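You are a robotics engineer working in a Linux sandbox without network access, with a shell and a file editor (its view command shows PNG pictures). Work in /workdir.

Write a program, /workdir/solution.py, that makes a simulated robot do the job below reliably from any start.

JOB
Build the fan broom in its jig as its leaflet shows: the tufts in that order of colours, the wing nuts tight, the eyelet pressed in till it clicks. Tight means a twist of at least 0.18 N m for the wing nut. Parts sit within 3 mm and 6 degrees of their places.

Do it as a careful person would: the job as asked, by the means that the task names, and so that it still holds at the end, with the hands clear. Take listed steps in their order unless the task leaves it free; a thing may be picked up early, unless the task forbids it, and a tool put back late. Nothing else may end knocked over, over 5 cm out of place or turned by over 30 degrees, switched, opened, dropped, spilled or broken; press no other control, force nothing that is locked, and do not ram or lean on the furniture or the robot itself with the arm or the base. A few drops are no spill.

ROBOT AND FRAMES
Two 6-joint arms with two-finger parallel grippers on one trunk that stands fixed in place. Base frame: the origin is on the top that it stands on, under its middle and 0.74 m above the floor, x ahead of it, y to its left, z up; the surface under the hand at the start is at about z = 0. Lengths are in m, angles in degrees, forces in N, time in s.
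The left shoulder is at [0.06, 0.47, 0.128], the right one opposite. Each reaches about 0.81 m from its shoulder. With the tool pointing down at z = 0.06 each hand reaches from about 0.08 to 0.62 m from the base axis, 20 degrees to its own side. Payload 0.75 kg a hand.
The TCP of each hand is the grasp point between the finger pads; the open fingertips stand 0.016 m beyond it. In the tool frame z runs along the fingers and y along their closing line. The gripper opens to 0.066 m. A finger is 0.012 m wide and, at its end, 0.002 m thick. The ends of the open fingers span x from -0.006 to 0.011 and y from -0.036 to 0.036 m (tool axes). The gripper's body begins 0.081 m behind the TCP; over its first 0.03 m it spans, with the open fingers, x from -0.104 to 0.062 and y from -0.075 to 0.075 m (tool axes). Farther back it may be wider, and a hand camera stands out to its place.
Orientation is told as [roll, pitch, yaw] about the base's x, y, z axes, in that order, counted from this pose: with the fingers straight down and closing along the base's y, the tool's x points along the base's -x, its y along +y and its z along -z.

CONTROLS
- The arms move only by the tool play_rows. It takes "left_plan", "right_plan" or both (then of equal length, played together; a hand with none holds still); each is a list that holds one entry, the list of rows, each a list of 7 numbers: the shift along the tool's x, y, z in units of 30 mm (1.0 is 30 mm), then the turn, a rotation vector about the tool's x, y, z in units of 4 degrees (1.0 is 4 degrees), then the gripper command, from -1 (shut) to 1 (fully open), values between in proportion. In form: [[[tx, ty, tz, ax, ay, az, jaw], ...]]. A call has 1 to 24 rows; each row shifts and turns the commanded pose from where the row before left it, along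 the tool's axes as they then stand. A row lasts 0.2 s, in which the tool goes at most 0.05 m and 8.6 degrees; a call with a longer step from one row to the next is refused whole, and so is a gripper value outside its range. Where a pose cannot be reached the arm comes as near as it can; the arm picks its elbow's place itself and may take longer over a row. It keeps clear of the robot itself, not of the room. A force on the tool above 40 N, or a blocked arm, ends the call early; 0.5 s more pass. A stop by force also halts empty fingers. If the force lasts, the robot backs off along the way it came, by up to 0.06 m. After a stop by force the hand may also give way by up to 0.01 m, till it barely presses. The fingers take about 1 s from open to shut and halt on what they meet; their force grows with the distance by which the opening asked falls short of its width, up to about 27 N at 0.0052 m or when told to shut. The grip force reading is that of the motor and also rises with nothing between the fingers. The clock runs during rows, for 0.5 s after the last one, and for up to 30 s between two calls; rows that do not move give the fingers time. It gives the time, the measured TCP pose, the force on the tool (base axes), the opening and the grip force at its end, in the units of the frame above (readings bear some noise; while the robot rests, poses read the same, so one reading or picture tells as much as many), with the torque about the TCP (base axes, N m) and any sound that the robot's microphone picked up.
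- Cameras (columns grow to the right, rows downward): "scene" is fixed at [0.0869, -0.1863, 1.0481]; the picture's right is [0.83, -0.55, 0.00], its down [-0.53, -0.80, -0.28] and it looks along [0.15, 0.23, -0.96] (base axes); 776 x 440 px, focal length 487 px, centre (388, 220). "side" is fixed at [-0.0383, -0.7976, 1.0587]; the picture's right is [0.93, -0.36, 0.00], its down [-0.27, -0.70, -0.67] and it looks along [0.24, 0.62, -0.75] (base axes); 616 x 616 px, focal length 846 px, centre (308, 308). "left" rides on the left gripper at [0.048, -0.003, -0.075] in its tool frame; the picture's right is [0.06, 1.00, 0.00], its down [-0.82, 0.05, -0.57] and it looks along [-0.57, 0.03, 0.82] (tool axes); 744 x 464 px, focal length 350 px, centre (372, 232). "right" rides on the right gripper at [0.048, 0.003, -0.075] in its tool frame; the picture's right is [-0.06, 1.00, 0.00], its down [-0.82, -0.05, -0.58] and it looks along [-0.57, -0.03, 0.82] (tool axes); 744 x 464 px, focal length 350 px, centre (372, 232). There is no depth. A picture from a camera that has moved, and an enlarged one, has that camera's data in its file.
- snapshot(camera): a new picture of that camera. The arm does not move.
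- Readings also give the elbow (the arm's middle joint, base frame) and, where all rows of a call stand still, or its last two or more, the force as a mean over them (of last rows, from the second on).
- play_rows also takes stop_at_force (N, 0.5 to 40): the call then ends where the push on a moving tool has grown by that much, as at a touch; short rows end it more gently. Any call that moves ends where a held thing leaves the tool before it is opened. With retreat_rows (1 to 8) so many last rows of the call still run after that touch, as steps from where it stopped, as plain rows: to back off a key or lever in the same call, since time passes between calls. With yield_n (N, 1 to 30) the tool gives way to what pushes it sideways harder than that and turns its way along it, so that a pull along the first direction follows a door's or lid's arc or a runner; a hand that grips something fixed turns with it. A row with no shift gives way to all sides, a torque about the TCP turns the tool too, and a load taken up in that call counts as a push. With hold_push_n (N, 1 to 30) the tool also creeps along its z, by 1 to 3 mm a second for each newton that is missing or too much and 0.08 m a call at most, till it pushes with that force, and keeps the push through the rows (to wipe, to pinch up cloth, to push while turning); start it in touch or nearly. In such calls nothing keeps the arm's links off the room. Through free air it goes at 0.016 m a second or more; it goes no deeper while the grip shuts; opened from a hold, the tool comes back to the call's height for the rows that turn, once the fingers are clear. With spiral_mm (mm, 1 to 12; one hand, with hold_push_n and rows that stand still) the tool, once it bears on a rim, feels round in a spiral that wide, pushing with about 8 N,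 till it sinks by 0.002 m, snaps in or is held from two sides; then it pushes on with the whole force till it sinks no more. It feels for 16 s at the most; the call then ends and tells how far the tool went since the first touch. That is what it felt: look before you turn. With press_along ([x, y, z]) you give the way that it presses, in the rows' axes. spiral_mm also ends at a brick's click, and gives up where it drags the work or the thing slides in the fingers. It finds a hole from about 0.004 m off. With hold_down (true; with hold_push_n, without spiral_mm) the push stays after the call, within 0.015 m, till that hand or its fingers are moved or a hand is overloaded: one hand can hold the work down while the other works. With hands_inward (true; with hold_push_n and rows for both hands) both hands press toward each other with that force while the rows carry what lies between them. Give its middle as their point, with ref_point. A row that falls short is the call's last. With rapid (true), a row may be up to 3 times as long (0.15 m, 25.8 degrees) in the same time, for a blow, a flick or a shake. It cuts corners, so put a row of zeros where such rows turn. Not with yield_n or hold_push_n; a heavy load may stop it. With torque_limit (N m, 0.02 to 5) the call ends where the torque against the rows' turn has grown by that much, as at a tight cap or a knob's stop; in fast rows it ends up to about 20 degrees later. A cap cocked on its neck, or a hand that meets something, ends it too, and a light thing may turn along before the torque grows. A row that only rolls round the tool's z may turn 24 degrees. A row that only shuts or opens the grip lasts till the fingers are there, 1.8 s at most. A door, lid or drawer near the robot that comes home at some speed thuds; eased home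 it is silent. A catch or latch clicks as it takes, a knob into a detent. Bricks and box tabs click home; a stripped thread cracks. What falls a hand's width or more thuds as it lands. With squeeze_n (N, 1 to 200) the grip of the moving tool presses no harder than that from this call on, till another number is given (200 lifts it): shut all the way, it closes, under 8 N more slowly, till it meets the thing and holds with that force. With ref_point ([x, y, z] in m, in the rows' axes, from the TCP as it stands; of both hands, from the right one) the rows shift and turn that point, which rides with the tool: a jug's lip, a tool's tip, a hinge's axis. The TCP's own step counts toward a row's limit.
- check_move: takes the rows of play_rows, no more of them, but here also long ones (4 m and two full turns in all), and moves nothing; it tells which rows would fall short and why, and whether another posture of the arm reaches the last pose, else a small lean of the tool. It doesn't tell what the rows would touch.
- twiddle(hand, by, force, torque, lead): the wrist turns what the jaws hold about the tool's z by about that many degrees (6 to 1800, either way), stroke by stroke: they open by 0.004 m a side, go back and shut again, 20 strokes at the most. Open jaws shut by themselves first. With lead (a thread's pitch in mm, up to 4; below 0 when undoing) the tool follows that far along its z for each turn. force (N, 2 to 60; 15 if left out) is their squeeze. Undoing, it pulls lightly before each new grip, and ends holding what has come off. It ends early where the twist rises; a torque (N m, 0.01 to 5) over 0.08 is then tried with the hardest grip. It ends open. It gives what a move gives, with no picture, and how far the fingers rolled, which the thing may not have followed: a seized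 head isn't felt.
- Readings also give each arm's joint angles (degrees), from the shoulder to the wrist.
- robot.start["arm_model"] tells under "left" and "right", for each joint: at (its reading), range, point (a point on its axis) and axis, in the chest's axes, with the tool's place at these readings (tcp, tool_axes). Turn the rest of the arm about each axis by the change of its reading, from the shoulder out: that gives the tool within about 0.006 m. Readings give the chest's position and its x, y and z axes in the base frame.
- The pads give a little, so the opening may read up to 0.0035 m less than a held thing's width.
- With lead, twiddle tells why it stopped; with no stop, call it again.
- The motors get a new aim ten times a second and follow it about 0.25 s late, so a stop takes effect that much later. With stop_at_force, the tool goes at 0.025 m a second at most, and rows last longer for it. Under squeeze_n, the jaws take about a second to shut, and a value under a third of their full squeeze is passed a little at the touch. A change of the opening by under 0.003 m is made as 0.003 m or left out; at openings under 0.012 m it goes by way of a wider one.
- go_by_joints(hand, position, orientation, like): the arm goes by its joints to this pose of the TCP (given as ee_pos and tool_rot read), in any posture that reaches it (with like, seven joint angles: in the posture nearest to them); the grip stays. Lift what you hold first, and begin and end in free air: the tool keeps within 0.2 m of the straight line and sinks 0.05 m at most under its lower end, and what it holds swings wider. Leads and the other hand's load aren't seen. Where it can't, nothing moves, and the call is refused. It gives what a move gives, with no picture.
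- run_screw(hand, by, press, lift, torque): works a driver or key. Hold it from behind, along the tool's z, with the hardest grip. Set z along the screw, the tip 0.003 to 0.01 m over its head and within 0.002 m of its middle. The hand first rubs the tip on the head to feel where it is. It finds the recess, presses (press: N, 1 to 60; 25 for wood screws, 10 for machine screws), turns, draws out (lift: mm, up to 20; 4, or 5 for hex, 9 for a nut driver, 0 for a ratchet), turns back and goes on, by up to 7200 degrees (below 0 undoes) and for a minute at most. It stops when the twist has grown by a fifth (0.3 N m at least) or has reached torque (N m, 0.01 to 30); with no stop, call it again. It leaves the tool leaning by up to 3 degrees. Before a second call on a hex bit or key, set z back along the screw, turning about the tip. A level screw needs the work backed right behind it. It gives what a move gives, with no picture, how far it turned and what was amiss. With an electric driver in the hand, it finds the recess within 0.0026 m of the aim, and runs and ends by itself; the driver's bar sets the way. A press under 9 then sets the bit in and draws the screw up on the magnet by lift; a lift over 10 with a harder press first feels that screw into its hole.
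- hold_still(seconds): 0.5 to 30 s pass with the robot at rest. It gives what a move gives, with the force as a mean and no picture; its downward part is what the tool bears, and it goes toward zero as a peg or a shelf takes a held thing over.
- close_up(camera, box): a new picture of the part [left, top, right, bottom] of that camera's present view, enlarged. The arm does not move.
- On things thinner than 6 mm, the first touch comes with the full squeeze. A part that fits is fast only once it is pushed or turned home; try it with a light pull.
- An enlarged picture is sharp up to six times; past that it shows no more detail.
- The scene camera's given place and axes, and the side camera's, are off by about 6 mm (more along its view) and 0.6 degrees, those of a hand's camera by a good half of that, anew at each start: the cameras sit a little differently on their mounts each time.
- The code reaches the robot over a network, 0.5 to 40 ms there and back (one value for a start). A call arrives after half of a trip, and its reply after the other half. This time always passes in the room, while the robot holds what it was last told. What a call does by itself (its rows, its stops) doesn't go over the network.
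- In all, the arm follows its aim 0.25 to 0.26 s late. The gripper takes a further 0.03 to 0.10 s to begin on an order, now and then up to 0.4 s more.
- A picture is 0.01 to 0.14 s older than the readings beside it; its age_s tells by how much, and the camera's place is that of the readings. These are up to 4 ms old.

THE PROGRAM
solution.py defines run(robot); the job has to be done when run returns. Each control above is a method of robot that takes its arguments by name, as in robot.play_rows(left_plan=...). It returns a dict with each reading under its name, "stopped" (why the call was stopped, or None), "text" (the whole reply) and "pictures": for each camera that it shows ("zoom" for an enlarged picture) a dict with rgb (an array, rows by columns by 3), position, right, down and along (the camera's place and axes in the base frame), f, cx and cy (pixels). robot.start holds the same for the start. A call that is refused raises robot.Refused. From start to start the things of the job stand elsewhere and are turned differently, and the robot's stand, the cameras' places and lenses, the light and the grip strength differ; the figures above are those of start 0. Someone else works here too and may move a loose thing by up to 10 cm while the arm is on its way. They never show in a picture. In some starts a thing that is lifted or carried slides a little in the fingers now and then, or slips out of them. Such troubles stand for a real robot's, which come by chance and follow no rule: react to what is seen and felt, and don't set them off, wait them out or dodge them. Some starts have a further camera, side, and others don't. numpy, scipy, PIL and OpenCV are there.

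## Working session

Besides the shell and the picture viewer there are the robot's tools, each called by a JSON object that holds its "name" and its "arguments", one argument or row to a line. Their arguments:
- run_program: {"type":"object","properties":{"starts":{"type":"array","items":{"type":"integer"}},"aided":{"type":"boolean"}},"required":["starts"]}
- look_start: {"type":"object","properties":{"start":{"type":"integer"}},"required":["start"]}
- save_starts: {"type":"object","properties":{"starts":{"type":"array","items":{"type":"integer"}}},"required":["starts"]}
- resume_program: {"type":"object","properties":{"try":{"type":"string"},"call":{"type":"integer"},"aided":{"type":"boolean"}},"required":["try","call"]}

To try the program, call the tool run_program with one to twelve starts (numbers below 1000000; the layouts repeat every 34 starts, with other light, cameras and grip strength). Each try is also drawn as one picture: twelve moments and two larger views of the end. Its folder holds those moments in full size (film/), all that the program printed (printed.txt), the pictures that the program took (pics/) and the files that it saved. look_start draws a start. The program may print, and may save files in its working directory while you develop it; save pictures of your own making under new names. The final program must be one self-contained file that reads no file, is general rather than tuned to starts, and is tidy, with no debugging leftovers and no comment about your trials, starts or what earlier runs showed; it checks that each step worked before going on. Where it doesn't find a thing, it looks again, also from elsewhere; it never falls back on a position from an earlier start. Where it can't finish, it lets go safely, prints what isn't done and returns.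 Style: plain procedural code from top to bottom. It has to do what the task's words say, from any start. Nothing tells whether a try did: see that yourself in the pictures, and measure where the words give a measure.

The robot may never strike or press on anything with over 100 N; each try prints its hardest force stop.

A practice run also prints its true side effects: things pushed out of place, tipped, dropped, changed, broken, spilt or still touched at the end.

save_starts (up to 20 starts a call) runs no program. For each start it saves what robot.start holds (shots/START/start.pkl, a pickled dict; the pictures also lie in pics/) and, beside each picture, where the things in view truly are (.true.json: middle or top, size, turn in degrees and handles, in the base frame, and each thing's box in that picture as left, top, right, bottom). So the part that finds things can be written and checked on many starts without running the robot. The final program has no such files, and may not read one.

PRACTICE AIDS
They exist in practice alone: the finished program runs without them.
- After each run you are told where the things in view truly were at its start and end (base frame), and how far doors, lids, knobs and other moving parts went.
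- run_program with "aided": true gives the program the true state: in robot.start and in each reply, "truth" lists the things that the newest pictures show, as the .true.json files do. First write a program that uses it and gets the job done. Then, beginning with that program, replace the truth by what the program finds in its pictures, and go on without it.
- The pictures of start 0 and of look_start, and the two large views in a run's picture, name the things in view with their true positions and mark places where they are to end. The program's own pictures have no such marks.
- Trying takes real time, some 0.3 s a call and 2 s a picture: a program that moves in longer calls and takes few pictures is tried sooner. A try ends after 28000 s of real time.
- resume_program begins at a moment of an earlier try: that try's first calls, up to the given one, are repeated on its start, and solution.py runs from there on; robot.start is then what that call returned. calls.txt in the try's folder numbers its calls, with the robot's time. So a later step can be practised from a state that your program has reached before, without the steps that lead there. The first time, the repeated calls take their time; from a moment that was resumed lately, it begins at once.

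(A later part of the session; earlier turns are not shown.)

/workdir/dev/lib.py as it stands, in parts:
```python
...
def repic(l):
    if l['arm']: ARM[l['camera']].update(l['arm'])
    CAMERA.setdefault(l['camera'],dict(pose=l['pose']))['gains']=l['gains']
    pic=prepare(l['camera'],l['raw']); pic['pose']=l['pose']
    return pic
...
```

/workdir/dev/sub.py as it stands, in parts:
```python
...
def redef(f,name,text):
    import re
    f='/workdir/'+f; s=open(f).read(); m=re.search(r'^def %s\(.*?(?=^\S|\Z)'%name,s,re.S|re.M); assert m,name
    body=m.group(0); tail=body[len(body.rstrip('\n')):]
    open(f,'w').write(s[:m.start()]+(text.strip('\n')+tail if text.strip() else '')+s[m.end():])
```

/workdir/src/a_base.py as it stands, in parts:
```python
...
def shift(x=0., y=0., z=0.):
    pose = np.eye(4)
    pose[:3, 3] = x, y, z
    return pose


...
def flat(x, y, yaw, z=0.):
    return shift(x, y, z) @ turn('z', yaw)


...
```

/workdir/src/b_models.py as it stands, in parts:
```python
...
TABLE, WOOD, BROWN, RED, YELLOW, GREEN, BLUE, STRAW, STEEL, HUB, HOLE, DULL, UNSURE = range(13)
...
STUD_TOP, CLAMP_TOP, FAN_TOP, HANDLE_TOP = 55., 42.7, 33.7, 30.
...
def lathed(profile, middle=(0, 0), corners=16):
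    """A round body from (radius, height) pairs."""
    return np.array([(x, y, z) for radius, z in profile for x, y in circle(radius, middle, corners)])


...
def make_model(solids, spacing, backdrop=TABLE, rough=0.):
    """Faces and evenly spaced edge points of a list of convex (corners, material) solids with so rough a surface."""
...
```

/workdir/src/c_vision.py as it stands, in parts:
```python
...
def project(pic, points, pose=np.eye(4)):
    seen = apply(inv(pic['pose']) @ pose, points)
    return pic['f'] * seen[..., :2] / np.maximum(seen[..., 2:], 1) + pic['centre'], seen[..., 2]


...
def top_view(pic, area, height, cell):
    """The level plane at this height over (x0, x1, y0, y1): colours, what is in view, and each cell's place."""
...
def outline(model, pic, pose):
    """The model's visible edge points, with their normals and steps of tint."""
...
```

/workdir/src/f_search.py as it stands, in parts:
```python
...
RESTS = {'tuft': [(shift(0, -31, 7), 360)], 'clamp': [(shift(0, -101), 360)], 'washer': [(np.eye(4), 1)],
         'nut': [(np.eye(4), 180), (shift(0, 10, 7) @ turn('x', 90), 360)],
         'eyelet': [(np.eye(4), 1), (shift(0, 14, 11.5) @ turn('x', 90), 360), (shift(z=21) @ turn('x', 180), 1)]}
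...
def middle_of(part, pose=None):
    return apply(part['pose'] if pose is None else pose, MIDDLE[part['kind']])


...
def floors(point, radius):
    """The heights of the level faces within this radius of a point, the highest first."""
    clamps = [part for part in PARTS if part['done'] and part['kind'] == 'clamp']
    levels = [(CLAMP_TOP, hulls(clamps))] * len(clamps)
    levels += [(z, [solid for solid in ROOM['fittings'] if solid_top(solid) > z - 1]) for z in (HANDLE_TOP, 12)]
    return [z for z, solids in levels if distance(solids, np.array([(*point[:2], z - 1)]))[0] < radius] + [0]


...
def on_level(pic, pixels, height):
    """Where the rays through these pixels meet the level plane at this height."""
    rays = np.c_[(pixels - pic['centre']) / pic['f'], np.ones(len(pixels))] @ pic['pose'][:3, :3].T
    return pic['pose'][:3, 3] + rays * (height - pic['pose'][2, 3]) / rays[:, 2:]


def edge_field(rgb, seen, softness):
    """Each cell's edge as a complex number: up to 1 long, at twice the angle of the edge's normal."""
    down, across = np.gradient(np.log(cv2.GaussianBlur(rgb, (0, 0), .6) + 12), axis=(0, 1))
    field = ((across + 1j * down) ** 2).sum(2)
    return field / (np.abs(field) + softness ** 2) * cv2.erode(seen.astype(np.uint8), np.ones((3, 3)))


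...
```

```bash
cd /workdir; cat dev/hook.py dev/build.py dev/lib.py dev/py dev/sum.py dev/show.py dev/calls.py dev/sub.py dev/seg.sh; ls runs | tail -20
```

```text
# ================= DEV HOOKS =================
import pickle as _pk, time as _time, sys as _sys, os as _os, re as _re
LOG=[]; CALLS=[]; _T0=_time.time()
np.set_printoptions(precision=2,suppress=True,linewidth=200)
_call=call
def call(control,**a):
    moment(); t=_time.time(); reply=_call(control,**a)
    ROOM['after']={h:(ARM[h]['sent'],ARM[h]['jaw']) for h in HANDS}
    ROOM['t']=reply.get('t',ROOM.get('t',0)); ROOM['reply']=reply
    if 'truth' in reply: ROOM['truth']=reply['truth']
    CALLS.append((control,_time.time()-t,{h:(ARM[h]['q'].copy(),inverse(h,ARM[h]['sent'])) for h in HANDS},[k[:-5] for k in a if k.endswith('_plan')],reply.get('stopped'),{h:reply.get(h+'_contact_force',[0]*3)+reply.get(h+'_ft_torque',[0]*3) for h in HANDS},_stack()))
    if reply.get('stopped'): say('STOP',reply['stopped'][:110],_stack()[:3])
    for l in reply.get('text','').splitlines():
        if l.startswith('heard'): say(l)
    return reply
_LOGF=open('log.txt','w')
def say(*a): print('[%d t%.0f p%d]'%(len(CALLS),ROOM.get('t',0),len(LOG)),*a,flush=True,file=_LOGF)
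def _stack():
    f=_sys._getframe(2); tag=[]
    while f and len(tag)<7:
        if f.f_code.co_name not in('traced','_run') and f.f_code.co_name[0]!='<': tag.append(f.f_code.co_name)
        f=f.f_back
    return tag
_prepare=prepare
def prepare(camera,raw):
    pic=_prepare(camera,raw); r=dict(raw); r['rgb']=cv2.imencode('.png',np.asarray(raw['rgb']))[1]
    LOG.append(dict(camera=camera,raw=r,pose=pic['pose'],gains=CAMERA[camera]['gains'],stack=_stack(),call=len(CALLS),truth=ROOM.get('truth'),
        arm={k:v for k,v in ARM[camera].items() if k!='part'} if camera in HANDS else None,jig=ROOM.get('jig'),fits=[]))
    pic['log']=LOG[-1]
    return pic
_fit=fit_model
def fit_model(model,pic,guess,doubt,reaches,frame=None,edges=outline):
    pics=[pic]; out=_fit(model,pic,guess,doubt,reaches,frame,edges); fr=guess if frame is None else frame
    name=next(((p['kind'],p['colour']) for p in PARTS if p['model']['planes'] is model.get('planes')),('jig',None)); who=_stack()
    for pic in pics:
        if 'log' in pic: pic['log']['fits'].append(dict(name=name,who=who[:2],guess=guess,pose=out[0],share=out[1],points=model['points']))
    if 'set_up' not in who and 'look_at_nut' not in who[:2] and 'track' not in who: say('  fit',who[who[0]=='fit_part'],name[0],'%.2f'%out[1],out[2],untwist(inv(fr)@out[0]@inv(guess)@fr).round(1))
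    return out
def trace(name,show):
    f=globals().get(name)
    if f is None: return
    def traced(*a,**k):
        t=_time.process_time()
        try: out=f(*a,**k)
        except Trouble as e: say(name,'TROUBLE',e); raise
        s=show(out,*a,**k)
        if s is not None: say(name,*s,*(['cpu %.1f'%(_time.process_time()-t)] if _time.process_time()-t>2 else []))
        return out
    globals()[name]=traced
def where(p): return None if p['pose'] is None else (middle_of(p).round().astype(int).tolist(),round(heading(p['pose'])),round(lean(p['pose'])))
trace('spot_metal',lambda o,pic,part,point,r:(part['kind'],'%.2f'%o[0],point.round()) if o[0]>.3 else None)
trace('scan',lambda o,cam,cells:(cam,'missing',[p['kind'] for p in PARTS if p['pose'] is None]))
trace('search',lambda o,parts,near=None:(o,[(p['kind'],where(p)) for p in parts]))
def _tt(part):
    w={'clamp':'bar'}.get(part['kind'],name(part).replace(' tuft',''))
    T=[t for t in ROOM.get('truth') or [] if w in t['name']]; m=(ROOM['jig']@part['seat'])[:2,3]
    T=sorted(T,key=lambda t:norm(np.array(t['centre'][:2])*1000-m))[:1]
    return [(np.round(np.array(t['centre'])*1000).astype(int).tolist(),t['yaw'],t['tilt'],t.get('foot_top_z')) for t in T]
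trace('plan',lambda o,part,seats,aside=False:('=====',name(part),where(part),o[0],'seat' if o[4] else 'rest %s'%o[3][:2,3].round(),'w%d/%d'%(o[1]['width'],o[1]['opening']),'lean %d,%d'%(lean(o[2]@o[1]['pose']),lean(o[3]@o[1]['pose'])),'cost %.0f'%ROOM.get('plan cost',0)))
trace('pick',lambda o,hand,part,hold:(o,'width %.1f'%ARM[hand]['width']))
trace('find_again',lambda o,hand,part:(where(part),))
trace('lower',lambda o,hand,place,h:(o,h,untwist(inv(shift(z=h)@place)@tool(hand)@ARM[hand]['held']).round(1)))
trace('line_up',lambda o,hand,seat,jig,h,tol:(untwist(inv(shift(z=h)@o@seat)@tool(hand)@ARM[hand]['held']).round(1),))
trace('measure_play',lambda o,hand,jig:((apply(o,ARM[hand]['part']['seat'][:3,3])-ARM[hand]['part']['seat'][:3,3]).round(1),round(heading(o),1)))
trace('check_seat',lambda o,hand,part,seat,jig:(o,untwist(inv(ROOM['jig']@seat)@part['pose']).round(1),_tt(part)))
trace('look_at_nut',lambda o,hand,part,stud:('foot %.1f'%o[1],'yaw %.0f'%heading(o[0]),_tt(part)))
trace('roll',lambda o,hand,angle,step=24.,**k:('%.0f'%angle,k,'at %.1f'%wrist_angle(hand),'w %.1f'%ARM[hand]['width'],ROOM['reply'][hand+'_contact_force']) if k else None)
def _held(hand):
    part=ARM[hand]['part']; p=tool(hand)@ARM[hand]['held']; w={'clamp':'bar'}.get(part['kind'],name(part).replace(' tuft',''))
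    c=apply(p,{'tuft':(0,83.5,0),'clamp':(0,86,4.5),'eyelet':(0,0,10.5)}.get(part['kind'],MIDDLE[part['kind']]))
    T=sorted([t for t in ROOM.get('truth') or [] if w in t['name']],key=lambda t:norm(np.array(t['centre'])*1000-c))[:1]
    tl=np.degrees(np.arcsin(abs(p[2,1]))) if part['kind']=='tuft' else lean(p)
    return [('err',(c-np.array(t['centre'])*1000).round().astype(int).tolist(),'tilt %.0f/%d'%(tl,t['tilt'])) for t in T]
_lih=look_in_hand
def look_in_hand(hand):
    old=ARM[hand]['held']; _lih(hand); pin=shift(TIP[0],0,TIP[2]-ARM[hand]['hold']['depth']); d=untwist(inv(pin)@ARM[hand]['held']@inv(old)@pin)
    say('held',_stack()[:1],d[[0,2,4]].round(1),'SLID' if max(abs(d[0]),abs(d[2]),abs(d[4])/3)>2.2 else '','%.2f/%d'%(max(f['share'] for f in LOG[-1]['fits']),len(LOG[-1]['fits'])),_held(hand))
for _n in('tighten','press_home','feels_tight','put_aside','put_down','insert','bring','look_in_hand','travel'): trace(_n,(lambda o,*a,**k:(o,)) if _n in('tighten','press_home','feels_tight','put_aside') else lambda o,*a,**k:None)
MOMENTS={}
def moment():
    arms={h:dict(ARM[h]) for h in HANDS}
    for h,(s,j) in ROOM.get('after',{}).items(): arms[h].update(sent=s,jaw=j)
    idx={h:[i for i,p in enumerate(PARTS) if p is arms[h].get('part')] for h in HANDS}
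    MOMENTS['%.2f'%ROOM.get('t',0)]=(arms,{k:v for k,v in ROOM.items() if k not in('robot','reply','truth')},[dict(p) for p in PARTS],len(CALLS),idx,{c:dict(v) for c,v in CAMERA.items()})
def dump():
    moment(); _pk.dump(MOMENTS,open('moments.pkl','wb'))
    _pk.dump(LOG,open('log.pkl','wb')); _pk.dump(CALLS,open('calls.pkl','wb'))
    _pk.dump((ARM,{k:v for k,v in ROOM.items() if k not in('robot','reply')},CAMERA,PARTS),open('state.pkl','wb'))
    say('real %.0f s, in calls %.0f s'%(_time.time()-_T0,sum(c[1] for c in CALLS)))
START=int((_re.findall(r'start(\d+)',_os.getcwd()) or [-1])[-1])
def tell_truth(word):
    J=[t for t in ROOM.get('truth') or [] if word in t['name']]
    h=ROOM.get('near'); J=[t for t in J if h is None or norm(np.array(t['centre'][:2])*1000-h)<40]
    say('TRUTH',[(t['name'][:6],t['centre'],t['yaw'],t['tilt'],t['foot_top_z']) for t in J])
def restore(robot,run=None):
    if not robot.start.get('t',0)>0: return False
    import glob
    for f in sorted(glob.glob('/workdir/runs/%s_start%d/moments.pkl'%('%03d'%run if run else '*',START)))[::-1]:
        M=_pk.load(open(f,'rb')); k=min(M,key=lambda k:abs(float(k)-robot.start['t']))
        if abs(float(k)-robot.start['t'])<.45: break
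    else: raise Exception('no moment %s'%robot.start['t'])
    a,r,p,n,idx,cams=M[k]
    ARM.update(a); ROOM.update(r,robot=robot,reply=robot.start); PARTS[:]=p; CALLS[:]=[('x',0,None,[],None)]*n; CAMERA.update(cams)
    for q in PARTS: q.update({k:v for k,v in make_part(q['kind'],q['colour']).items() if k in('solids','model','pieces')})
    for h in HANDS: ARM[h]['part']=PARTS[idx[h][0]] if idx[h] else None
    say('restored from',f); return True
import sys,glob
# usage: build.py final | build.py dev | build.py EXPFILE
src=''.join(open(f).read() for f in sorted(glob.glob('/workdir/src/[a-z]_*.py')))
a=sys.argv[1]
if a!='final':
    src+=open('/workdir/dev/hook.py').read()
    if a!='dev': src+=open(a).read()
    src+='''
_run=run
def run(robot):
    try: _run(robot)
    finally: dump()
'''
open('/workdir/solution.py','w').write(src.rstrip('\n')+'\n')
compile(src,'solution.py','exec'); print('built',src.count('\n'),'lines')
import glob,sys,pickle,time,os
sys.path.insert(0,'/workdir/dev')
for _f in sorted(glob.glob('/workdir/src/[a-y]_*.py')): exec(compile(open(_f).read(),_f,'exec'))
from mont import mont
from truth import truth
np.set_printoptions(precision=2,suppress=True,linewidth=200)
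def start(s): return pickle.load(open(f'/workdir/shots/{s}/start.pkl','rb'))
def u8(a): return np.clip(a,0,255).astype(np.uint8)
def overlay(pic,model,pose,s=2,im=None,col=(0,255,0),edges=None):
    if im is None: im=cv2.resize(u8(pic['rgb']),None,fx=s,fy=s,interpolation=cv2.INTER_CUBIC)
    P=(edges or outline)(model,pic,pose)[0]
    for u,v in project(pic,P,pose)[0]: cv2.circle(im,(int(u*s*16)-8,int(v*s*16)-8),16,col,-1,cv2.LINE_AA,4)
    return im
def true_jig(s):
    T=truth(s); w=[t for t in T if t['name']=='broom stock']
    c=w[0]['centre'] if w else {14:(.335,-.075),19:(.335,-.025)}[s]
    return flat(c[0]*1000,c[1]*1000-15,0)
def rundir(n): return glob.glob(f'/workdir/runs/{n:03d}_*')[0] if isinstance(n,int) else '/workdir/runs/%03d_start%d'%n
def loadlog(n):
    L=pickle.load(open(rundir(n)+'/log.pkl','rb'))
    for l in L: l['raw']['rgb']=cv2.imdecode(l['raw']['rgb'],1)
    return L
def loadstate(n):
    a,r,c,p=pickle.load(open(rundir(n)+'/state.pkl','rb')); ARM.update(a); ROOM.update(r); CAMERA.update(c); PARTS[:]=p
    for q in PARTS: q.update({k:v for k,v in make_part(q['kind'],q['colour']).items() if k in('solids','model','pieces')})
    ROOM['model']=make_model(jig_solids(),3)
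def repic(l):
    if l['arm']: ARM[l['camera']].update(l['arm'])
    CAMERA.setdefault(l['camera'],dict(pose=l['pose']))['gains']=l['gains']
    pic=prepare(l['camera'],l['raw']); pic['pose']=l['pose']
    return pic
COLS=dict(red=RED,yellow=YELLOW,green=GREEN,blue=BLUE)
def tpose(t):
    n=t['name'].split()[-1]; x,y,z=np.array(t['centre'])*1000; a=t['yaw']
    if n=='nut': return flat(x,y,a,7)@turn('x',90)@shift(z=-10) if t['tilt']>45 else flat(x,y,a,z-10)
    if n=='washer': return flat(x,y,0,12)
    if n=='eyelet': return flat(x,y,0,0)
    if n=='bar': return flat(x,y,a+90)@shift(0,-86)
    return flat(x,y,a+90,7)@shift(0,-83.5)
def true_parts(s):
    out=[]
    for t in truth(s%34):
        n=t['name'].split()[-1]
        if n in('nut','washer','eyelet','bar','tuft'):
            p=dict(_PT.setdefault((n,t['name']),None) or make_part({'bar':'clamp'}.get(n,n),COLS.get(t['name'].split()[0]))); _PT[n,t['name']]=dict(p); p['pose']=tpose(t); out.append(p)
    return out
_PT={}
def say(*a): print(*a)
def scatter(series,w=300,h=240,title='',lim=None):
    im=np.full((h,w,3),255,np.uint8); X=np.concatenate([s[0] for s in series]); Y=np.concatenate([s[1] for s in series])
    x0,x1,y0,y1=lim or (X.min(),X.max()+1e-9,Y.min(),Y.max()+1e-9)
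    f=lambda x,y:(int(8+(x-x0)/(x1-x0)*(w-16)),int(h-8-(y-y0)/(y1-y0)*(h-16)))
    cv2.line(im,f(x0,0),f(x1,0),(200,200,200)); cv2.line(im,f(0,y0),f(0,y1),(200,200,200))
    for (xs,ys),c in zip(series,[(220,0,0),(0,150,0),(0,0,220),(0,0,0),(200,120,0),(150,0,150)]*5):
        for x,y in zip(xs,ys): cv2.circle(im,f(x,y),2,c,-1)
    cv2.putText(im,title+' x%.2f..%.2f y%.2f..%.2f'%(x0,x1,y0,y1),(2,10),0,.35,(0,0,0)); cv2.rectangle(im,(0,0),(w-1,h-1),(0,0,0))
    return im
#!/bin/bash
# run a snippet with lib loaded
cd /workdir/dev; (echo "import sys; sys.path.insert(0,'/workdir/dev')"; echo "exec(open('/workdir/dev/lib.py').read())"; cat) > /tmp/snip$$.py; OMP_NUM_THREADS=1 python3 /tmp/snip$$.py "$@"
import sys,re,glob
# compact story of a run: sum.py RUN [STARTS...]  (env FROM=kind)
run=int(sys.argv[1]); starts=sys.argv[2:] or sorted((re.search(r'start(\d+)',d).group(1) for d in glob.glob('/workdir/runs/%03d_*'%run)),key=int)
for s in starts:
    out=[]; cur=None
    for l in open('/workdir/runs/%03d_start%s/log.txt'%(run,s)):
        m=re.match(r'\[(\d+) t(\d+) p(\d+)\] (.*)',l)
        if not m: continue
        n,t,p,x=m.groups()
        if x.startswith('plan ====='):
            k=re.match(r'plan ===== (.*?) \(.*\) (left|right) (seat|rest)',x); c=re.search(r'cost (\d+)',x).group(1)
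            nm=k.group(1); nm=nm[0].upper() if 'tuft' in nm else nm[0]
            out.append(' %s%s%s@%s'%(nm,k.group(2)[0] if k.group(3)=='rest' else k.group(2)[0].upper(),'(%s)'%c if int(c)>12 else '',p)); last=''
        elif 'TROUBLE' in x:
            r=x.split('TROUBLE')[1].strip()[:46].replace('the ','')
            if not out or out[-1]!='{%s}'%r: out.append('{%s}'%r)
        elif x.startswith('check_seat'): out.append('+' if 'True' in x[:16] else '-')
        elif x.startswith('lower False'): out.append('x')
        elif 'SLID' in x: out.append('~')
        elif x.startswith('pick False'): out.append('?')
        elif x.startswith('tighten'): out.append('T' if 'True' in x else 't!')
        elif x.startswith('press_home'): out.append('P' if 'True' in x else 'p!')
        elif x.startswith('search'): out.append('S' if 'True' in x[:12] else 's!')
        elif x.startswith('heard'): out.append('<%s>'%x[7:12])
        elif x.startswith('STOP') and 'torque' not in x and 'held thing' not in x: out.append('[%s]'%x.split(':')[1][:25])
        elif x.startswith('real'): out.append(' '+x.split(',')[0])
    print('==',s,''.join(out)[:int(__import__('os').environ.get('MAX',900))])
# usage: show.py RUN START idx idx ...  -> viz/show.png : logged pictures with best fit overlays
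from lib import *
run=(int(sys.argv[1]),int(sys.argv[2])); loadstate(run); L=loadlog(run); ims=[]
mods={(p['kind'],p['colour']):make_part(p['kind'],p['colour'])['model'] for p in PARTS}
cols=int(os.environ.get('COLS',3)); S=float(os.environ.get('S',.7)); RAW=os.environ.get('RAW')
for i in map(int,sys.argv[3:]):
    l=L[i]; pic=repic(l); im=u8(pic['rgb']).copy()
    if l['fits'] and not RAW:
        f=max(l['fits'],key=lambda f:f['share'])
        m=mods.get(f['name']) or dict(ROOM['model'])
        im=overlay(pic,m,l['fits'][0]['guess'],1,im,(255,0,255)); im=overlay(pic,m,f['pose'],1,im)
    im=cv2.resize(im,None,fx=S,fy=S,interpolation=cv2.INTER_AREA if S<1 else cv2.INTER_CUBIC)
    cv2.putText(im,'%d %s %s'%(i,[s for s in l['stack'] if s not in('take','take_close','close_look')][:1],['%.2f'%f['share'] for f in l['fits']][:3]),(3,14),0,.5,(255,255,0),1); ims.append(im)
h=max(i.shape[0] for i in ims); w=max(i.shape[1] for i in ims)
out=np.zeros((h*((len(ims)+cols-1)//cols),w*min(cols,len(ims)),3),np.uint8)
for k,im in enumerate(ims): out[k//cols*h:k//cols*h+im.shape[0],k%cols*w:k%cols*w+im.shape[1]]=im
cv2.imwrite('/workdir/viz/show.png',out[...,::-1])
exec(open('/workdir/dev/lib.py').read())
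run=(int(sys.argv[1]),int(sys.argv[2])); a,b=int(sys.argv[3]),int(sys.argv[4]); h=sys.argv[5]
loadstate(run); C=pickle.load(open(rundir(run)+'/calls.pkl','rb')); off=ARM[h]['offsets']
p0=apply(forward(h,C[a][2][h][0]+off),TIP); r=p0-shoulder(h); r[2]=0; r/=norm(r); B=np.array([r,np.cross((0,0,1),r),(0,0,1)])
for i in range(a,b):
    c=C[i]
    if not c[3] and c[0]!='go_by_joints': continue
    q,s=c[2][h]; print(i+1,c[6][2:5],'rtz',(B@(apply(forward(h,q+off),TIP)-p0)).round(1),'cmd-read',(s-q).round(2),'F',(B@c[5][h][:3]).round())
print(q.round())
def sub(f,a,b,n=1):
    f='/workdir/'+f; s=open(f).read(); assert s.count(a)>=1,(f,a); open(f,'w').write(s.replace(a,b) if n==0 else s.replace(a,b,n))
def redef(f,name,text):
    import re
    f='/workdir/'+f; s=open(f).read(); m=re.search(r'^def %s\(.*?(?=^\S|\Z)'%name,s,re.S|re.M); assert m,name
    body=m.group(0); tail=body[len(body.rstrip('\n')):]
    open(f,'w').write(s[:m.start()]+(text.strip('\n')+tail if text.strip() else '')+s[m.end():])
#!/bin/bash
# seg.sh RUN START P0 P1 [grep -v pattern]
awk -v a=$3 -v b=$4 '{p=$3; gsub(/[^0-9]/,"",p); if (p+0>=a && p+0<=b) print}' /workdir/runs/$(printf %03d $1)_start$2/log.txt | grep -v -E "${5:-spot_metal|fit recognise}" | sed -E 's/ t[0-9]+ p/ p/; s/ +/ /g' | cut -c1-${W:-170}
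020_start11
021_start11
022_start11
023_start11
024_start11
025_start11
026_start11
027_start11
028_start0
028_start3
028_start6
028_start9
029_start0
029_start11
030_start0
030_start11
030_start2
030_start29
030_start3
030_start8
```

View /workdir/start0/pics/000_side.png

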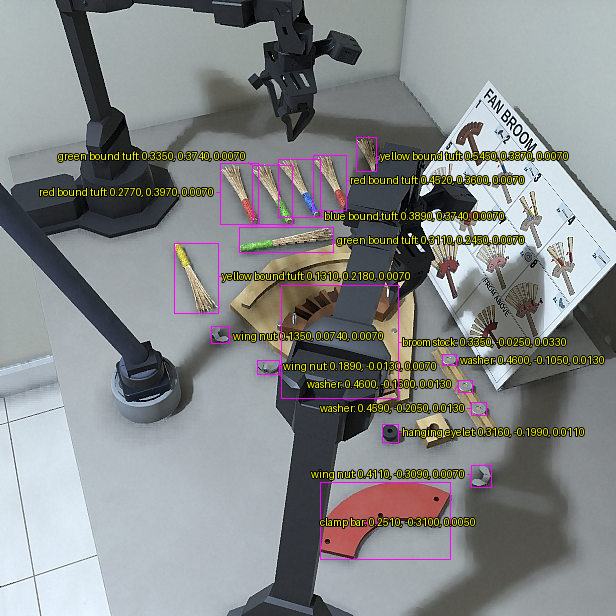

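```bash
cd /workdir; python3 dev/sum.py 30; dev/py <<'EOF'
S=pickle.load(open('/workdir/ck/studs.pkl','rb'))
print(len(S)); print([(s[0],s[1],s[2]) for s in S]); print(S[0][3].keys()); print(type(S[0][4]),S[0][5],S[0][6].keys() if isinstance(S[0][6],dict) else S[0][6])
EOF
```

```text
== 0 S BL@20- BL@32+ YL@44- YL@58- YL@70- YL@82x+ YL@98- YL@112+ RL@124x+ RL@140- RL@152- RL@164+ GL@178x+ GL@198+ cR@210+ wR@222+ wR@240xxx+ wR@275+ nl(19)@289 nL@294{nut was gone when hand came down}S nL@301{nut was gone when hand came down}S nL@308{nut was not where it had been seen}S nL@314{nut was gone when hand came down}S nL@321+T nr(17)@338 nL@343x+T nl(17)@361 nL@366{nut was gone when hand came down}S nL@376{nut was not where it had been seen}S nL@384+T eR@401xxxx{eyelet would not go in} eR@429+<snap>P real 2534 s
== 2 S BL@23+ YL@35+ YL@47+ RL@63xxxx{red tuft would not go in} RL@90+ RL@102+ GL@116+ GL@128- GL@140~~+ cR@154+ wR@172~xxxx{washer would not go in} wR@194{washer was not where it had been seen}S wR@271xxxx{washer would not go in} wR@301{washer was not where it had been seen}s!{washer was not found}s!{washer was not found}S wR@821xxxx{washer would not go in} wR@841{washer was not where it had been seen}s!{washer was not found}s!{washer was not found}s!{washer was not found}s!{washer was not found}s!{washer was not found}s!{washer was not found} real 2739 s
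== 3 S BL@24+ YL@36+ YL@48+ RL@60+ RL@72+ GL@84+ GL@96- GR@108~x+ cR@126xx+ wR@150+ wR@168~x+ wR@189+ nr(16)@201{a pose is out of reach} nr(16)@203 nR@208x~xxx{nut would not go in} nR@232~xxxx{nut would not go in} nR@254xxxx{nut would not go in} nR@276~xxxx{nut would not go in} nR@302x+T nr(16)@324 nR@329xxxx{nut would not go in} nR@355xxxx{nut would not go in} nR@375xxxx{nut would not go in} nR@407xxxx{nut would not go in} nR@447xxxx{nut would not go in} nR@471xxxx{nut would not go in} nR@529xxxx{nut would not go in} nR@587xxxx{nut would not go in} nR@633xxxx{nut would not go in} nR@691xxxx{nut would not go in} nR@749xxxx{nut would not go in} nR@807xxxx{nut would not go in} nR@865xxxx{nut would not go in} real 4674 s
== 8 S BL@22{blue tuft was gone when hand came down}S BL@25+ YL@39+ YL@51[ the arm was blocked (upp]{left arm was stopped: stopped in row 4 (le}[ the arm was blocked (upp]{left arm was stopped: stopped in row 3 (le} YL@54+ RL@66+ RL@78+ GL@90+ GL@102~- GR@116+ cR@128x+ wR@147xxxx{washer would not go in} wR@167{washer was not where it had been seen}S wR@232+ wR@244{washer was not where it had been seen}S{no hold on washer is within reach} real 809 s
== 11 S nl(20)@30? nl(21)@31 BL@36+ YL@48+ YL@60+ RL@72+ RL@84+ GL@96+ GR@108~x+ cR@126xxxx{clamp would not go in} cR@144+ wR@156x+ wR@173xxxx{washer would not go in} wR@195?{no hold on washer is within reach} real 781 s
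== 29  real 36 s
25
[(0, 227, 'washer'), (0, 245, 'washer'), (0, 280, 'washer'), (0, 326, 'nut'), (0, 348, 'nut'), (0, 389, 'nut'), (0, 406, 'eyelet'), (0, 434, 'eyelet'), (2, 177, 'washer'), (2, 276, 'washer'), (2, 826, 'washer'), (3, 155, 'washer'), (3, 173, 'washer'), (3, 194, 'washer'), (3, 213, 'nut'), (3, 237, 'nut'), (3, 259, 'nut'), (3, 281, 'nut'), (3, 307, 'nut'), (3, 334, 'nut'), (3, 360, 'nut'), (8, 152, 'washer'), (8, 237, 'washer'), (11, 161, 'washer'), (11, 178, 'washer')]
dict_keys(['camera', 'raw', 'pose', 'gains', 'stack', 'call', 'truth', 'arm', 'jig', 'fits'])
<class 'numpy.ndarray'> (np.float64(82.57506172273389), np.float64(75.66610325295395)) dict_keys(['q', 'sent', 'offsets', 'mount', 'joints', 'jaw', 'width', 'load', 'part', 'hold', 'held'])
```

```bash
cd /workdir; dev/py <<'EOF'
S=pickle.load(open('/workdir/ck/studs.pkl','rb'))
ims=[]
for s,i,k,l,jig,seat,arm in S:
    if isinstance(l['raw']['rgb'],np.ndarray) and l['raw']['rgb'].ndim<3: l['raw']['rgb']=cv2.imdecode(l['raw']['rgb'],1)
    im=np.array(l['raw']['rgb']); 
    im=cv2.resize(im,(372,232),interpolation=cv2.INTER_AREA)
    cv2.putText(im,'%d/%d %s f%d'%(s,i,k,l['raw']['f']),(3,14),0,.5,(255,255,0),1); ims.append(im)
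out=np.vstack([np.hstack(ims[j:j+5]) for j in range(0,25,5)])
cv2.imwrite('/workdir/viz/a.png',out[...,::-1])
EOF
```

```text
(no output)
```

View /workdir/viz/a.png

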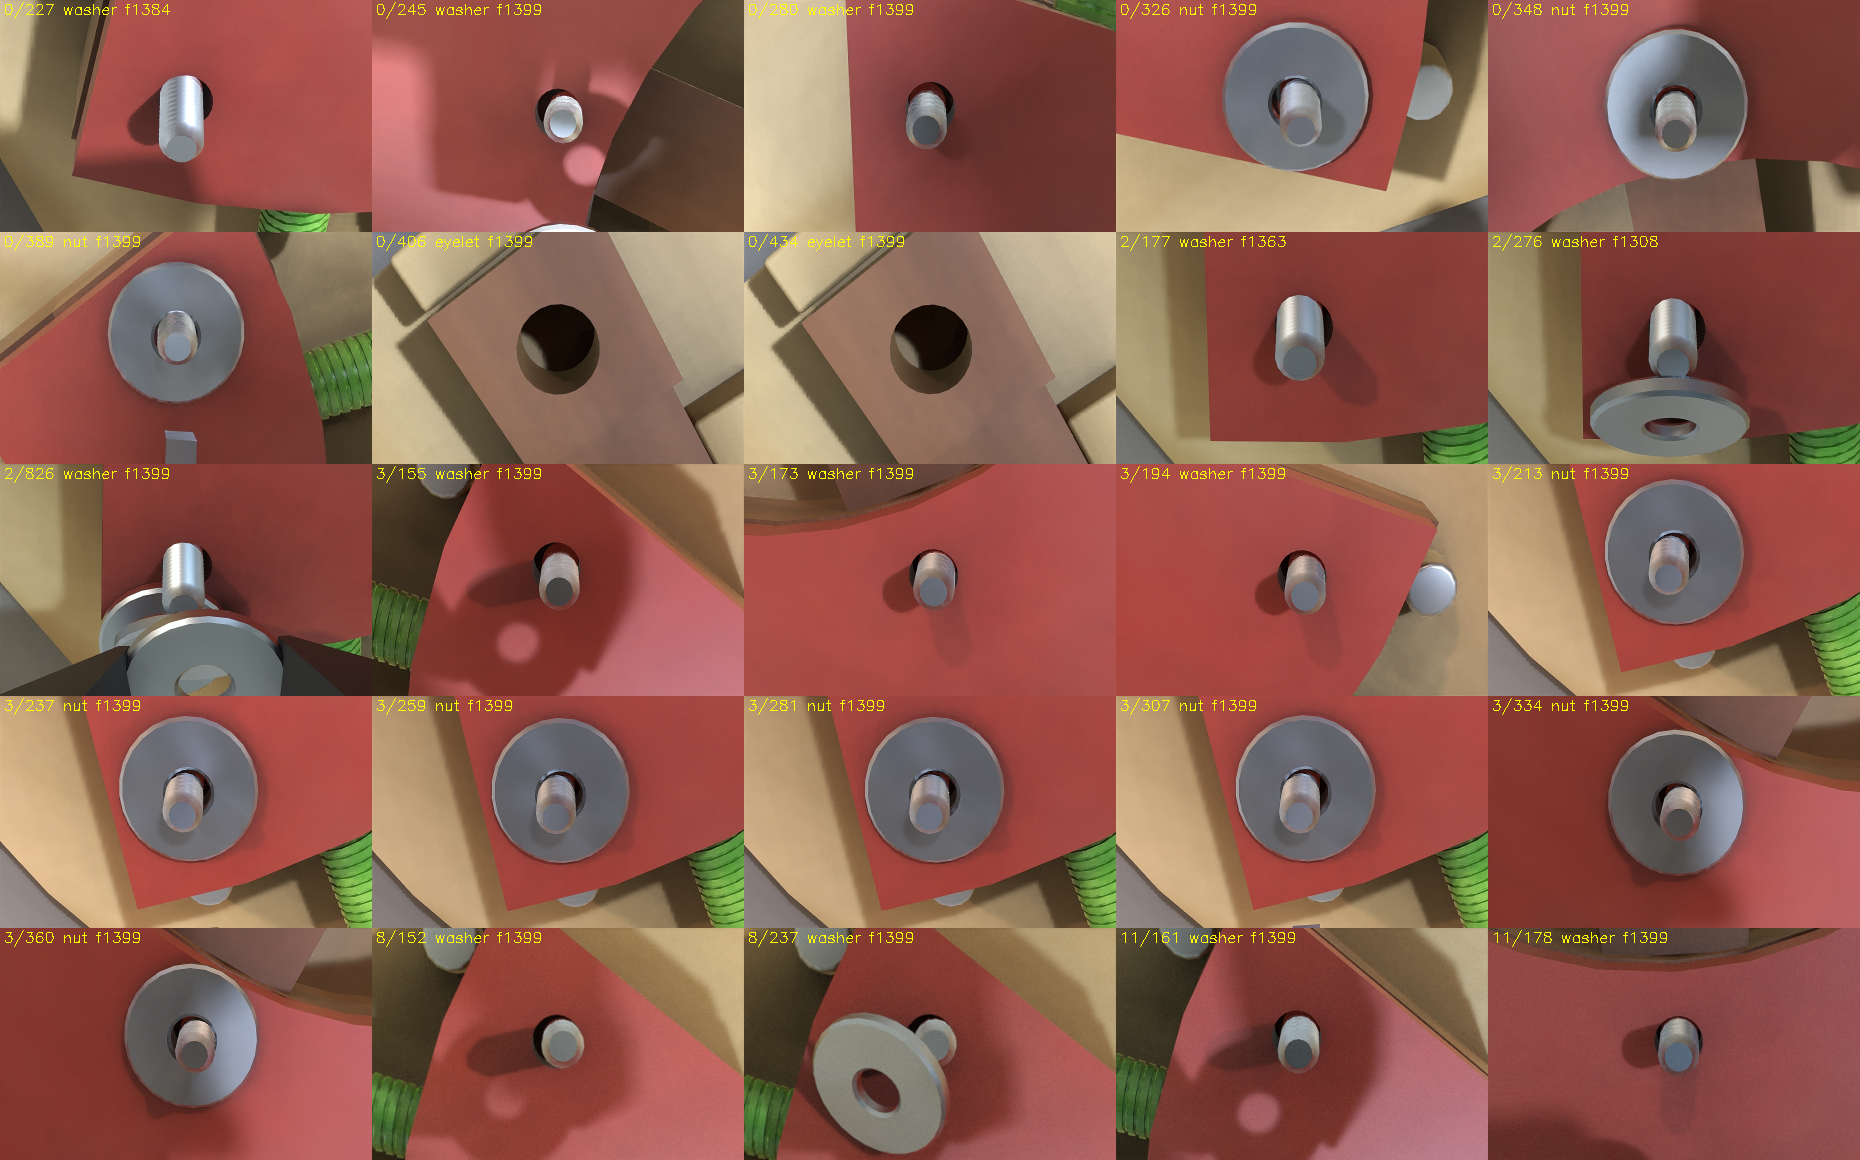

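```bash
cd /workdir/dev; python3 - <<'EOF'
from sub import *
redef('src/f_search.py','spot_metal','''
def match_outline(pic, model, poses, middle, radius, extent, cell):
    """For each pose, the best match of the model's outline with the picture, shifted by up to the radius, as (score, pose)."""
    steps, half, whole = round(radius / cell), round(extent / cell), dict(pic, free=np.ones_like(pic['free']))
    area = np.repeat(middle[:2], 2) + np.tile((-steps - half, steps + half + .5), 2) * cell
    field, size = edge_field(*top_view(pic, area, middle[2], cell)[:2], .04), 2 * steps + 1
    for pose in poses:
        points, normals, _ = outline(model, whole, pose)
        if len(points) > 10:
            pixels = project(pic, points, pose)[0]
            at, ahead = ((on_level(pic, p, middle[2]) - middle) @ (1, 1j, 0) / cell for p in (pixels, pixels + normals[:, ::-1] * (1, -1)))
            columns, rows = (np.clip(a.round(), -half, half).astype(int) + half for a in (at.real, at.imag))
            weights = -np.exp(-2j * np.angle(ahead - at)) / len(points)
            score = sum((field[v:v + size, u:u + size] * w).real for u, v, w in zip(columns, rows, weights))
            v, u = np.unravel_index(score.argmax(), score.shape)
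            yield score[v, u], shift((u - steps) * cell, (v - steps) * cell) @ pose


def spot_metal(pic, part, point, radius):
    """The best match of a metal part near this point, as (score, pose)."""
    best = (0., None)
    for floor in floors(point, radius + 12):
        middle = on_level(pic, project(pic, point[None])[0], floor + 8)[0]
        poses = (flat(*middle[:2], yaw, floor) @ rest for rest, span in RESTS[part['kind']] for yaw in range(0, span, 10))
        for score, pose in match_outline(pic, part['model'], poses, middle, radius, 28, 1):
            if score > best[0] and floors(middle_of(part, pose), 7)[0] == floor:
                best = score, pose
    return best
''')
EOF
cd ..; dev/py <<'EOF'
S=pickle.load(open('/workdir/ck/studs.pkl','rb'))
ims=[]; res={}
for ch in (1.0,1.5,2,2.5,3):
  for rt in (1.8,2.0):
    res[ch,rt]=[]
for s,i,k,l,jig,seat,arm in S:
    if l['raw']['rgb'].ndim<3: l['raw']['rgb']=cv2.imdecode(l['raw']['rgb'],1)
    pic=repic(l)
    if k=='eyelet': continue
    for ch,rt in res:
        m=make_model([(lathed([(2.95,-8),(2.95,-ch),(rt,0)],corners=24),STEEL)],.5,UNSURE if 0 else DULL)
        keep=m['points'][:,2]>-7.9; m=dict(m,points=m['points'][keep],tangents=m['tangents'][keep])
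        top=jig@shift(*seat,STUD_TOP)
        sc,pose=next(match_outline(pic,m,[top],top[:3,3],3,10,.15))
        res[ch,rt].append((sc,*(inv(top)@pose)[:2,3]))
for k,v in res.items(): print(k,np.mean(v,0)[0].round(3),np.min(v,0)[0].round(2))
print(np.c_[res[1.5,2.],res[2.5,2.]])
EOF
```

```text
(1.0, 1.8) 0.657 0.48
(1.0, 2.0) 0.749 0.49
(1.5, 1.8) 0.727 0.44
(1.5, 2.0) 0.842 0.47
(2, 1.8) 0.704 0.43
(2, 2.0) 0.795 0.45
(2.5, 1.8) 0.661 0.42
(2.5, 2.0) 0.738 0.45
(3, 1.8) 0.622 0.41
(3, 2.0) 0.701 0.46
[[ 0.89 -0.15 -1.35  0.78 -0.15 -1.35]
 [ 0.9   0.   -0.9   0.89  0.   -0.9 ]
 [ 0.92 -0.15 -0.6   0.87 -0.   -0.6 ]
 [ 0.85 -0.    0.    0.76 -0.   -0.15]
 [ 0.85  0.01 -1.05  0.7   0.16 -0.9 ]
 [ 0.8  -0.74 -1.51  0.7  -1.04 -1.66]
 [ 0.89 -1.2  -1.2   0.79 -1.2  -1.2 ]
 [ 0.78 -0.76 -0.89  0.67 -0.91 -1.04]
 [ 0.69 -0.76 -1.19  0.62 -0.76 -1.19]
 [ 0.93  0.   -0.15  0.84 -0.15 -0.15]
 [ 0.86 -0.6  -0.    0.76 -0.6   0.15]
 [ 0.87 -0.15  0.45  0.69 -0.15  0.6 ]
 [ 0.87 -1.49 -1.51  0.7  -1.64 -1.51]
 [ 0.87 -0.9  -0.75  0.71 -0.9  -0.75]
 [ 0.85 -0.75 -0.6   0.66 -0.6  -0.6 ]
 [ 0.86 -0.75 -0.6   0.71 -0.75 -0.6 ]
 [ 0.81 -0.6  -0.6   0.66 -0.9  -0.75]
 [ 0.88 -1.2  -0.16  0.79 -1.2  -0.16]
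 [ 0.9  -1.5  -0.31  0.81 -1.5  -0.16]
 [ 0.9  -0.16 -0.75  0.87 -0.16 -0.75]
 [ 0.47 -0.01 -0.75  0.45 -0.16 -0.75]
 [ 0.89  0.45  0.45  0.77  0.3   0.6 ]
 [ 0.84 -0.6  -0.15  0.76 -0.6  -0.3 ]]
```

```bash
cd /workdir; dev/seg.sh 30 11 126 156 'spot_metal|fit recognise|fit look_at_seat' ; echo; dev/seg.sh 30 3 130 150 'spot_metal|fit recognise|fit look_at_seat'
```

```text
[357 p126] fit fit_coloured tuft 0.77 50 [-0.1 -0.6 0.2 -0.1 0.1 -0.1]
[357 p126] check_seat True [ 0.4 -1.9 0.3 -0.2 -0.6 0.7] [([440, 4, 27], -125.0, 0, [0.02, 0.034])]
[357 p126] plan ===== clamp ([286, -376, 4], -90, 0) right seat w56/66 lean 0,0 cost 1
[359 p127] fit fit_coloured clamp 0.85 118 [1. 5.4 0.2 0.1 0.1 2.2]
[359 p127] find_again ([286, -377, 4], -93, 0)
[365 p128] fit pick clamp 0.85 122 [ 0.4 0.3 -0.2 -0. 0.2 0. ]
[374 p129] held ['pick'] [ 0.1 -0.1 -0.1] 0.84/1 [('err', [0, 1, 0], 'tilt 0/1')]
[374 p129] pick True width 55.4
[376 p130] held ['insert'] [-0.1 -0. 0.1] 0.86/1 [('err', [1, 0, -1], 'tilt 0/1')]
[378 p132] fit measure_play jig 0.80 28 [ 0.4 -0. 0. 0. -0. -0.1]
[378 p132] measure_play [ 0.2 -0. 0. ] -0.1
[380 p133] held ['line_up'] [-0.1 -0.1 0. ] 0.84/1 [('err', [1, 0, -1], 'tilt 0/0')]
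[381 p134] line_up [ 0.4 0.3 -1.2 0.5 0.1 0.2]
[384 p135] held ['lower'] [ 0.1 -0. 0.3] 0.81/1 [('err', [1, 1, 0], 'tilt 0/0')]
[384 p135] lower False 16.3 [ 0.7 0.8 4.3 0.1 -0.1 0.3]
[388 p136] held ['line_up'] [0. 0. 0.] 0.79/1 [('err', [1, 0, 0], 'tilt 1/0')]
[389 p137] line_up [-0.4 -0.2 0.1 -0.1 0.1 -0.1]
[392 p138] held ['lower'] [-0. -0.2 0.3] 0.82/1 [('err', [0, 0, 0], 'tilt 0/0')]
[392 p138] lower False 16.3 [ 0.2 0.7 4.5 0.3 0.1 -0.2]
[401 p139] held ['line_up'] [ 0. 0. -0.] 0.75/1 [('err', [0, 0, 0], 'tilt 0/0')]
[402 p140] line_up [ 0.5 -0.2 0.1 0.1 -0. -0.1]
[405 p141] held ['lower'] [-0.1 -0. 0.4] 0.83/1 [('err', [0, 0, 0], 'tilt 0/0')]
[405 p141] lower False 16.3 [ 0.1 0. 4.1 0.1 0.4 -0.2]
[411 p142] held ['line_up'] [ 0.1 0.1 -0. ] 0.75/1 [('err', [1, 0, 0], 'tilt 1/0')]
[412 p143] line_up [ 0.5 0. 0.8 -0.4 0.1 0.1]
[415 p144] held ['lower'] [ 0. -0.2 0.3] 0.77/1 [('err', [0, 0, 0], 'tilt 0/0')]
[415 p144] lower False 16.3 [0.5 1. 4.1 0.6 0.1 0. ]
[416 p144] insert TROUBLE the clamp would not go in
[416 p144] bring TROUBLE the clamp would not go in
[423 p144] put_aside None
[423 p144] plan ===== clamp ([531, -515, 5], -60, 0) right seat w56/66 lean 0,0 cost 1
[425 p145] fit fit_coloured clamp 0.92 132 [-1.6 3.7 -0.4 -0.1 0.3 -0.2]
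[425 p145] find_again ([530, -515, 4], -60, 0)
[427 p146] fit pick clamp 0.90 130 [-0.2 0. 0.3 -0.1 0.3 0. ]
[434 p147] held ['pick'] [ 0.1 0. -0.1] 0.82/1 [('err', [0, 0, 0], 'tilt 1/0')]
[434 p147] pick True width 55.4
[437 p148] held ['insert'] [ 0. -0. 0.] 0.78/1 [('err', [0, 1, 0], 'tilt 0/1')]
[439 p150] fit measure_play jig 0.94 32 [ 0.7 -0. 0. 0. -0. -0.2]
[439 p150] measure_play [ 0.2 -0. 0. ] -0.2
[449 p151] held ['line_up'] [-0.1 -0.1 0. ] 0.82/1 [('err', [1, 0, 0], 'tilt 0/0')]
[450 p152] line_up [ 0.2 0. 0.1 0.5 -0. -0.1]
[452 p153] held ['lower'] [ 0.1 0.1 -0.1] 0.81/1 [('err', [0, 0, 0], 'tilt 0/0')]
[452 p153] lower True 16.3 [ 0.7 0.1 -0.7 0.1 -0.2 0.1]
[454 p154] held ['lower'] [-0.3 -0.1 0.1] 0.76/1 [('err', [1, 0, 0], 'tilt 0/0')]
[454 p154] lower True 1.5 [ 0.8 0.9 -0.7 0.3 0.1 -0. ]
[459 p156] fit fit_coloured clamp 0.83 119 [-1.1 1.5 0. 0.3 0.3 -0.4]
[459 p156] check_seat True [ 0.1 0.2 -0.8 0.5 -0. 0. ] [([336, -53, 39], -90.0, 0, [0.034, 0.043])]
[459 p156] plan ===== washer ([465, -249, 13], 0, 0) right seat w22/34 lean 0,0 cost 2

[349 p130] held ['insert'] [-0.2 -0.1 0.1] 0.68/1 [('err', [-2, 2, 0], 'tilt 0/0')]
[351 p132] fit measure_play jig 1.00 35 [ 0.3 -0. -0. -0. -0. -0.3]
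[351 p132] measure_play [-0.1 -0. -0. ] -0.3
[357 p133] held ['line_up'] [ 0.2 -0.2 0.1] 0.66/1 [('err', [-2, 2, 0], 'tilt 0/0')]
[368 p135] held ['line_up'] [-0.1 0. 0. ] 0.64/1 [('err', [-1, 2, 0], 'tilt 0/1')]
[376 p137] held ['line_up'] [ 0.2 -0. -0. ] 0.69/1 [('err', [-2, 2, 0], 'tilt 0/0')]
[377 p138] line_up [-0.2 -0. 0.4 0. -0. 0. ]
[380 p139] held ['lower'] [-0.3 0.1 -0.1] 0.67/1 [('err', [-2, 2, 0], 'tilt 0/0')]
[380 p139] lower False 16.3 [-0.1 1.3 2.3 0.1 0.1 0.1]
[390 p140] held ['line_up'] [ 0.1 0. -0. ] 0.67/1 [('err', [-2, 2, 0], 'tilt 0/0')]
[391 p141] line_up [ 0.3 0.1 0.3 0. 0.1 -0. ]
[394 p142] held ['lower'] [ 0.1 -0.1 -0.3] 0.65/1 [('err', [-2, 2, 0], 'tilt 0/0')]
[394 p142] lower False 16.3 [ 1.4 0.1 2.5 0.1 0.1 -0.1]
[405 p143] held ['line_up'] [-0.2 0.1 -0. ] 0.65/1 [('err', [-2, 2, 0], 'tilt 0/1')]
[411 p145] held ['line_up'] [ 0.3 -0.1 0. ] 0.67/1 [('err', [-1, 1, 1], 'tilt 0/0')]
[412 p146] line_up [ 0.4 0.4 0.8 -0.1 -0. -0. ]
[414 p147] held ['lower'] [-0.1 0. -0.2] 0.69/1 [('err', [-2, 1, 0], 'tilt 0/0')]
[414 p147] lower True 16.3 [-0.1 0.3 0.2 0.2 0.1 0.1]
[416 p148] held ['lower'] [-0.6 0.2 0.1] 0.68/1 [('err', [-2, 1, 0], 'tilt 0/0')]
[416 p148] lower True 1.5 [-0.7 1.4 0.6 0.1 0. -0. ]
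[421 p150] fit fit_coloured clamp 0.80 112 [ 0.6 0.7 -1.3 0.2 -0. -0.1]
[421 p150] check_seat True [ 0.4 0.7 -1.6 0.2 -0. -0.1] [([337, -54, 39], -90.0, 0, [0.034, 0.043])]
[421 p150] plan ===== washer ([460, -262, 13], -1, 0) right seat w22/34 lean 0,0 cost 3
```

```bash
cd /workdir/dev; COLS=2 S=1.2 python3 show.py 30 11 130 131 138 139 140 150
```

```text
(no output)
```

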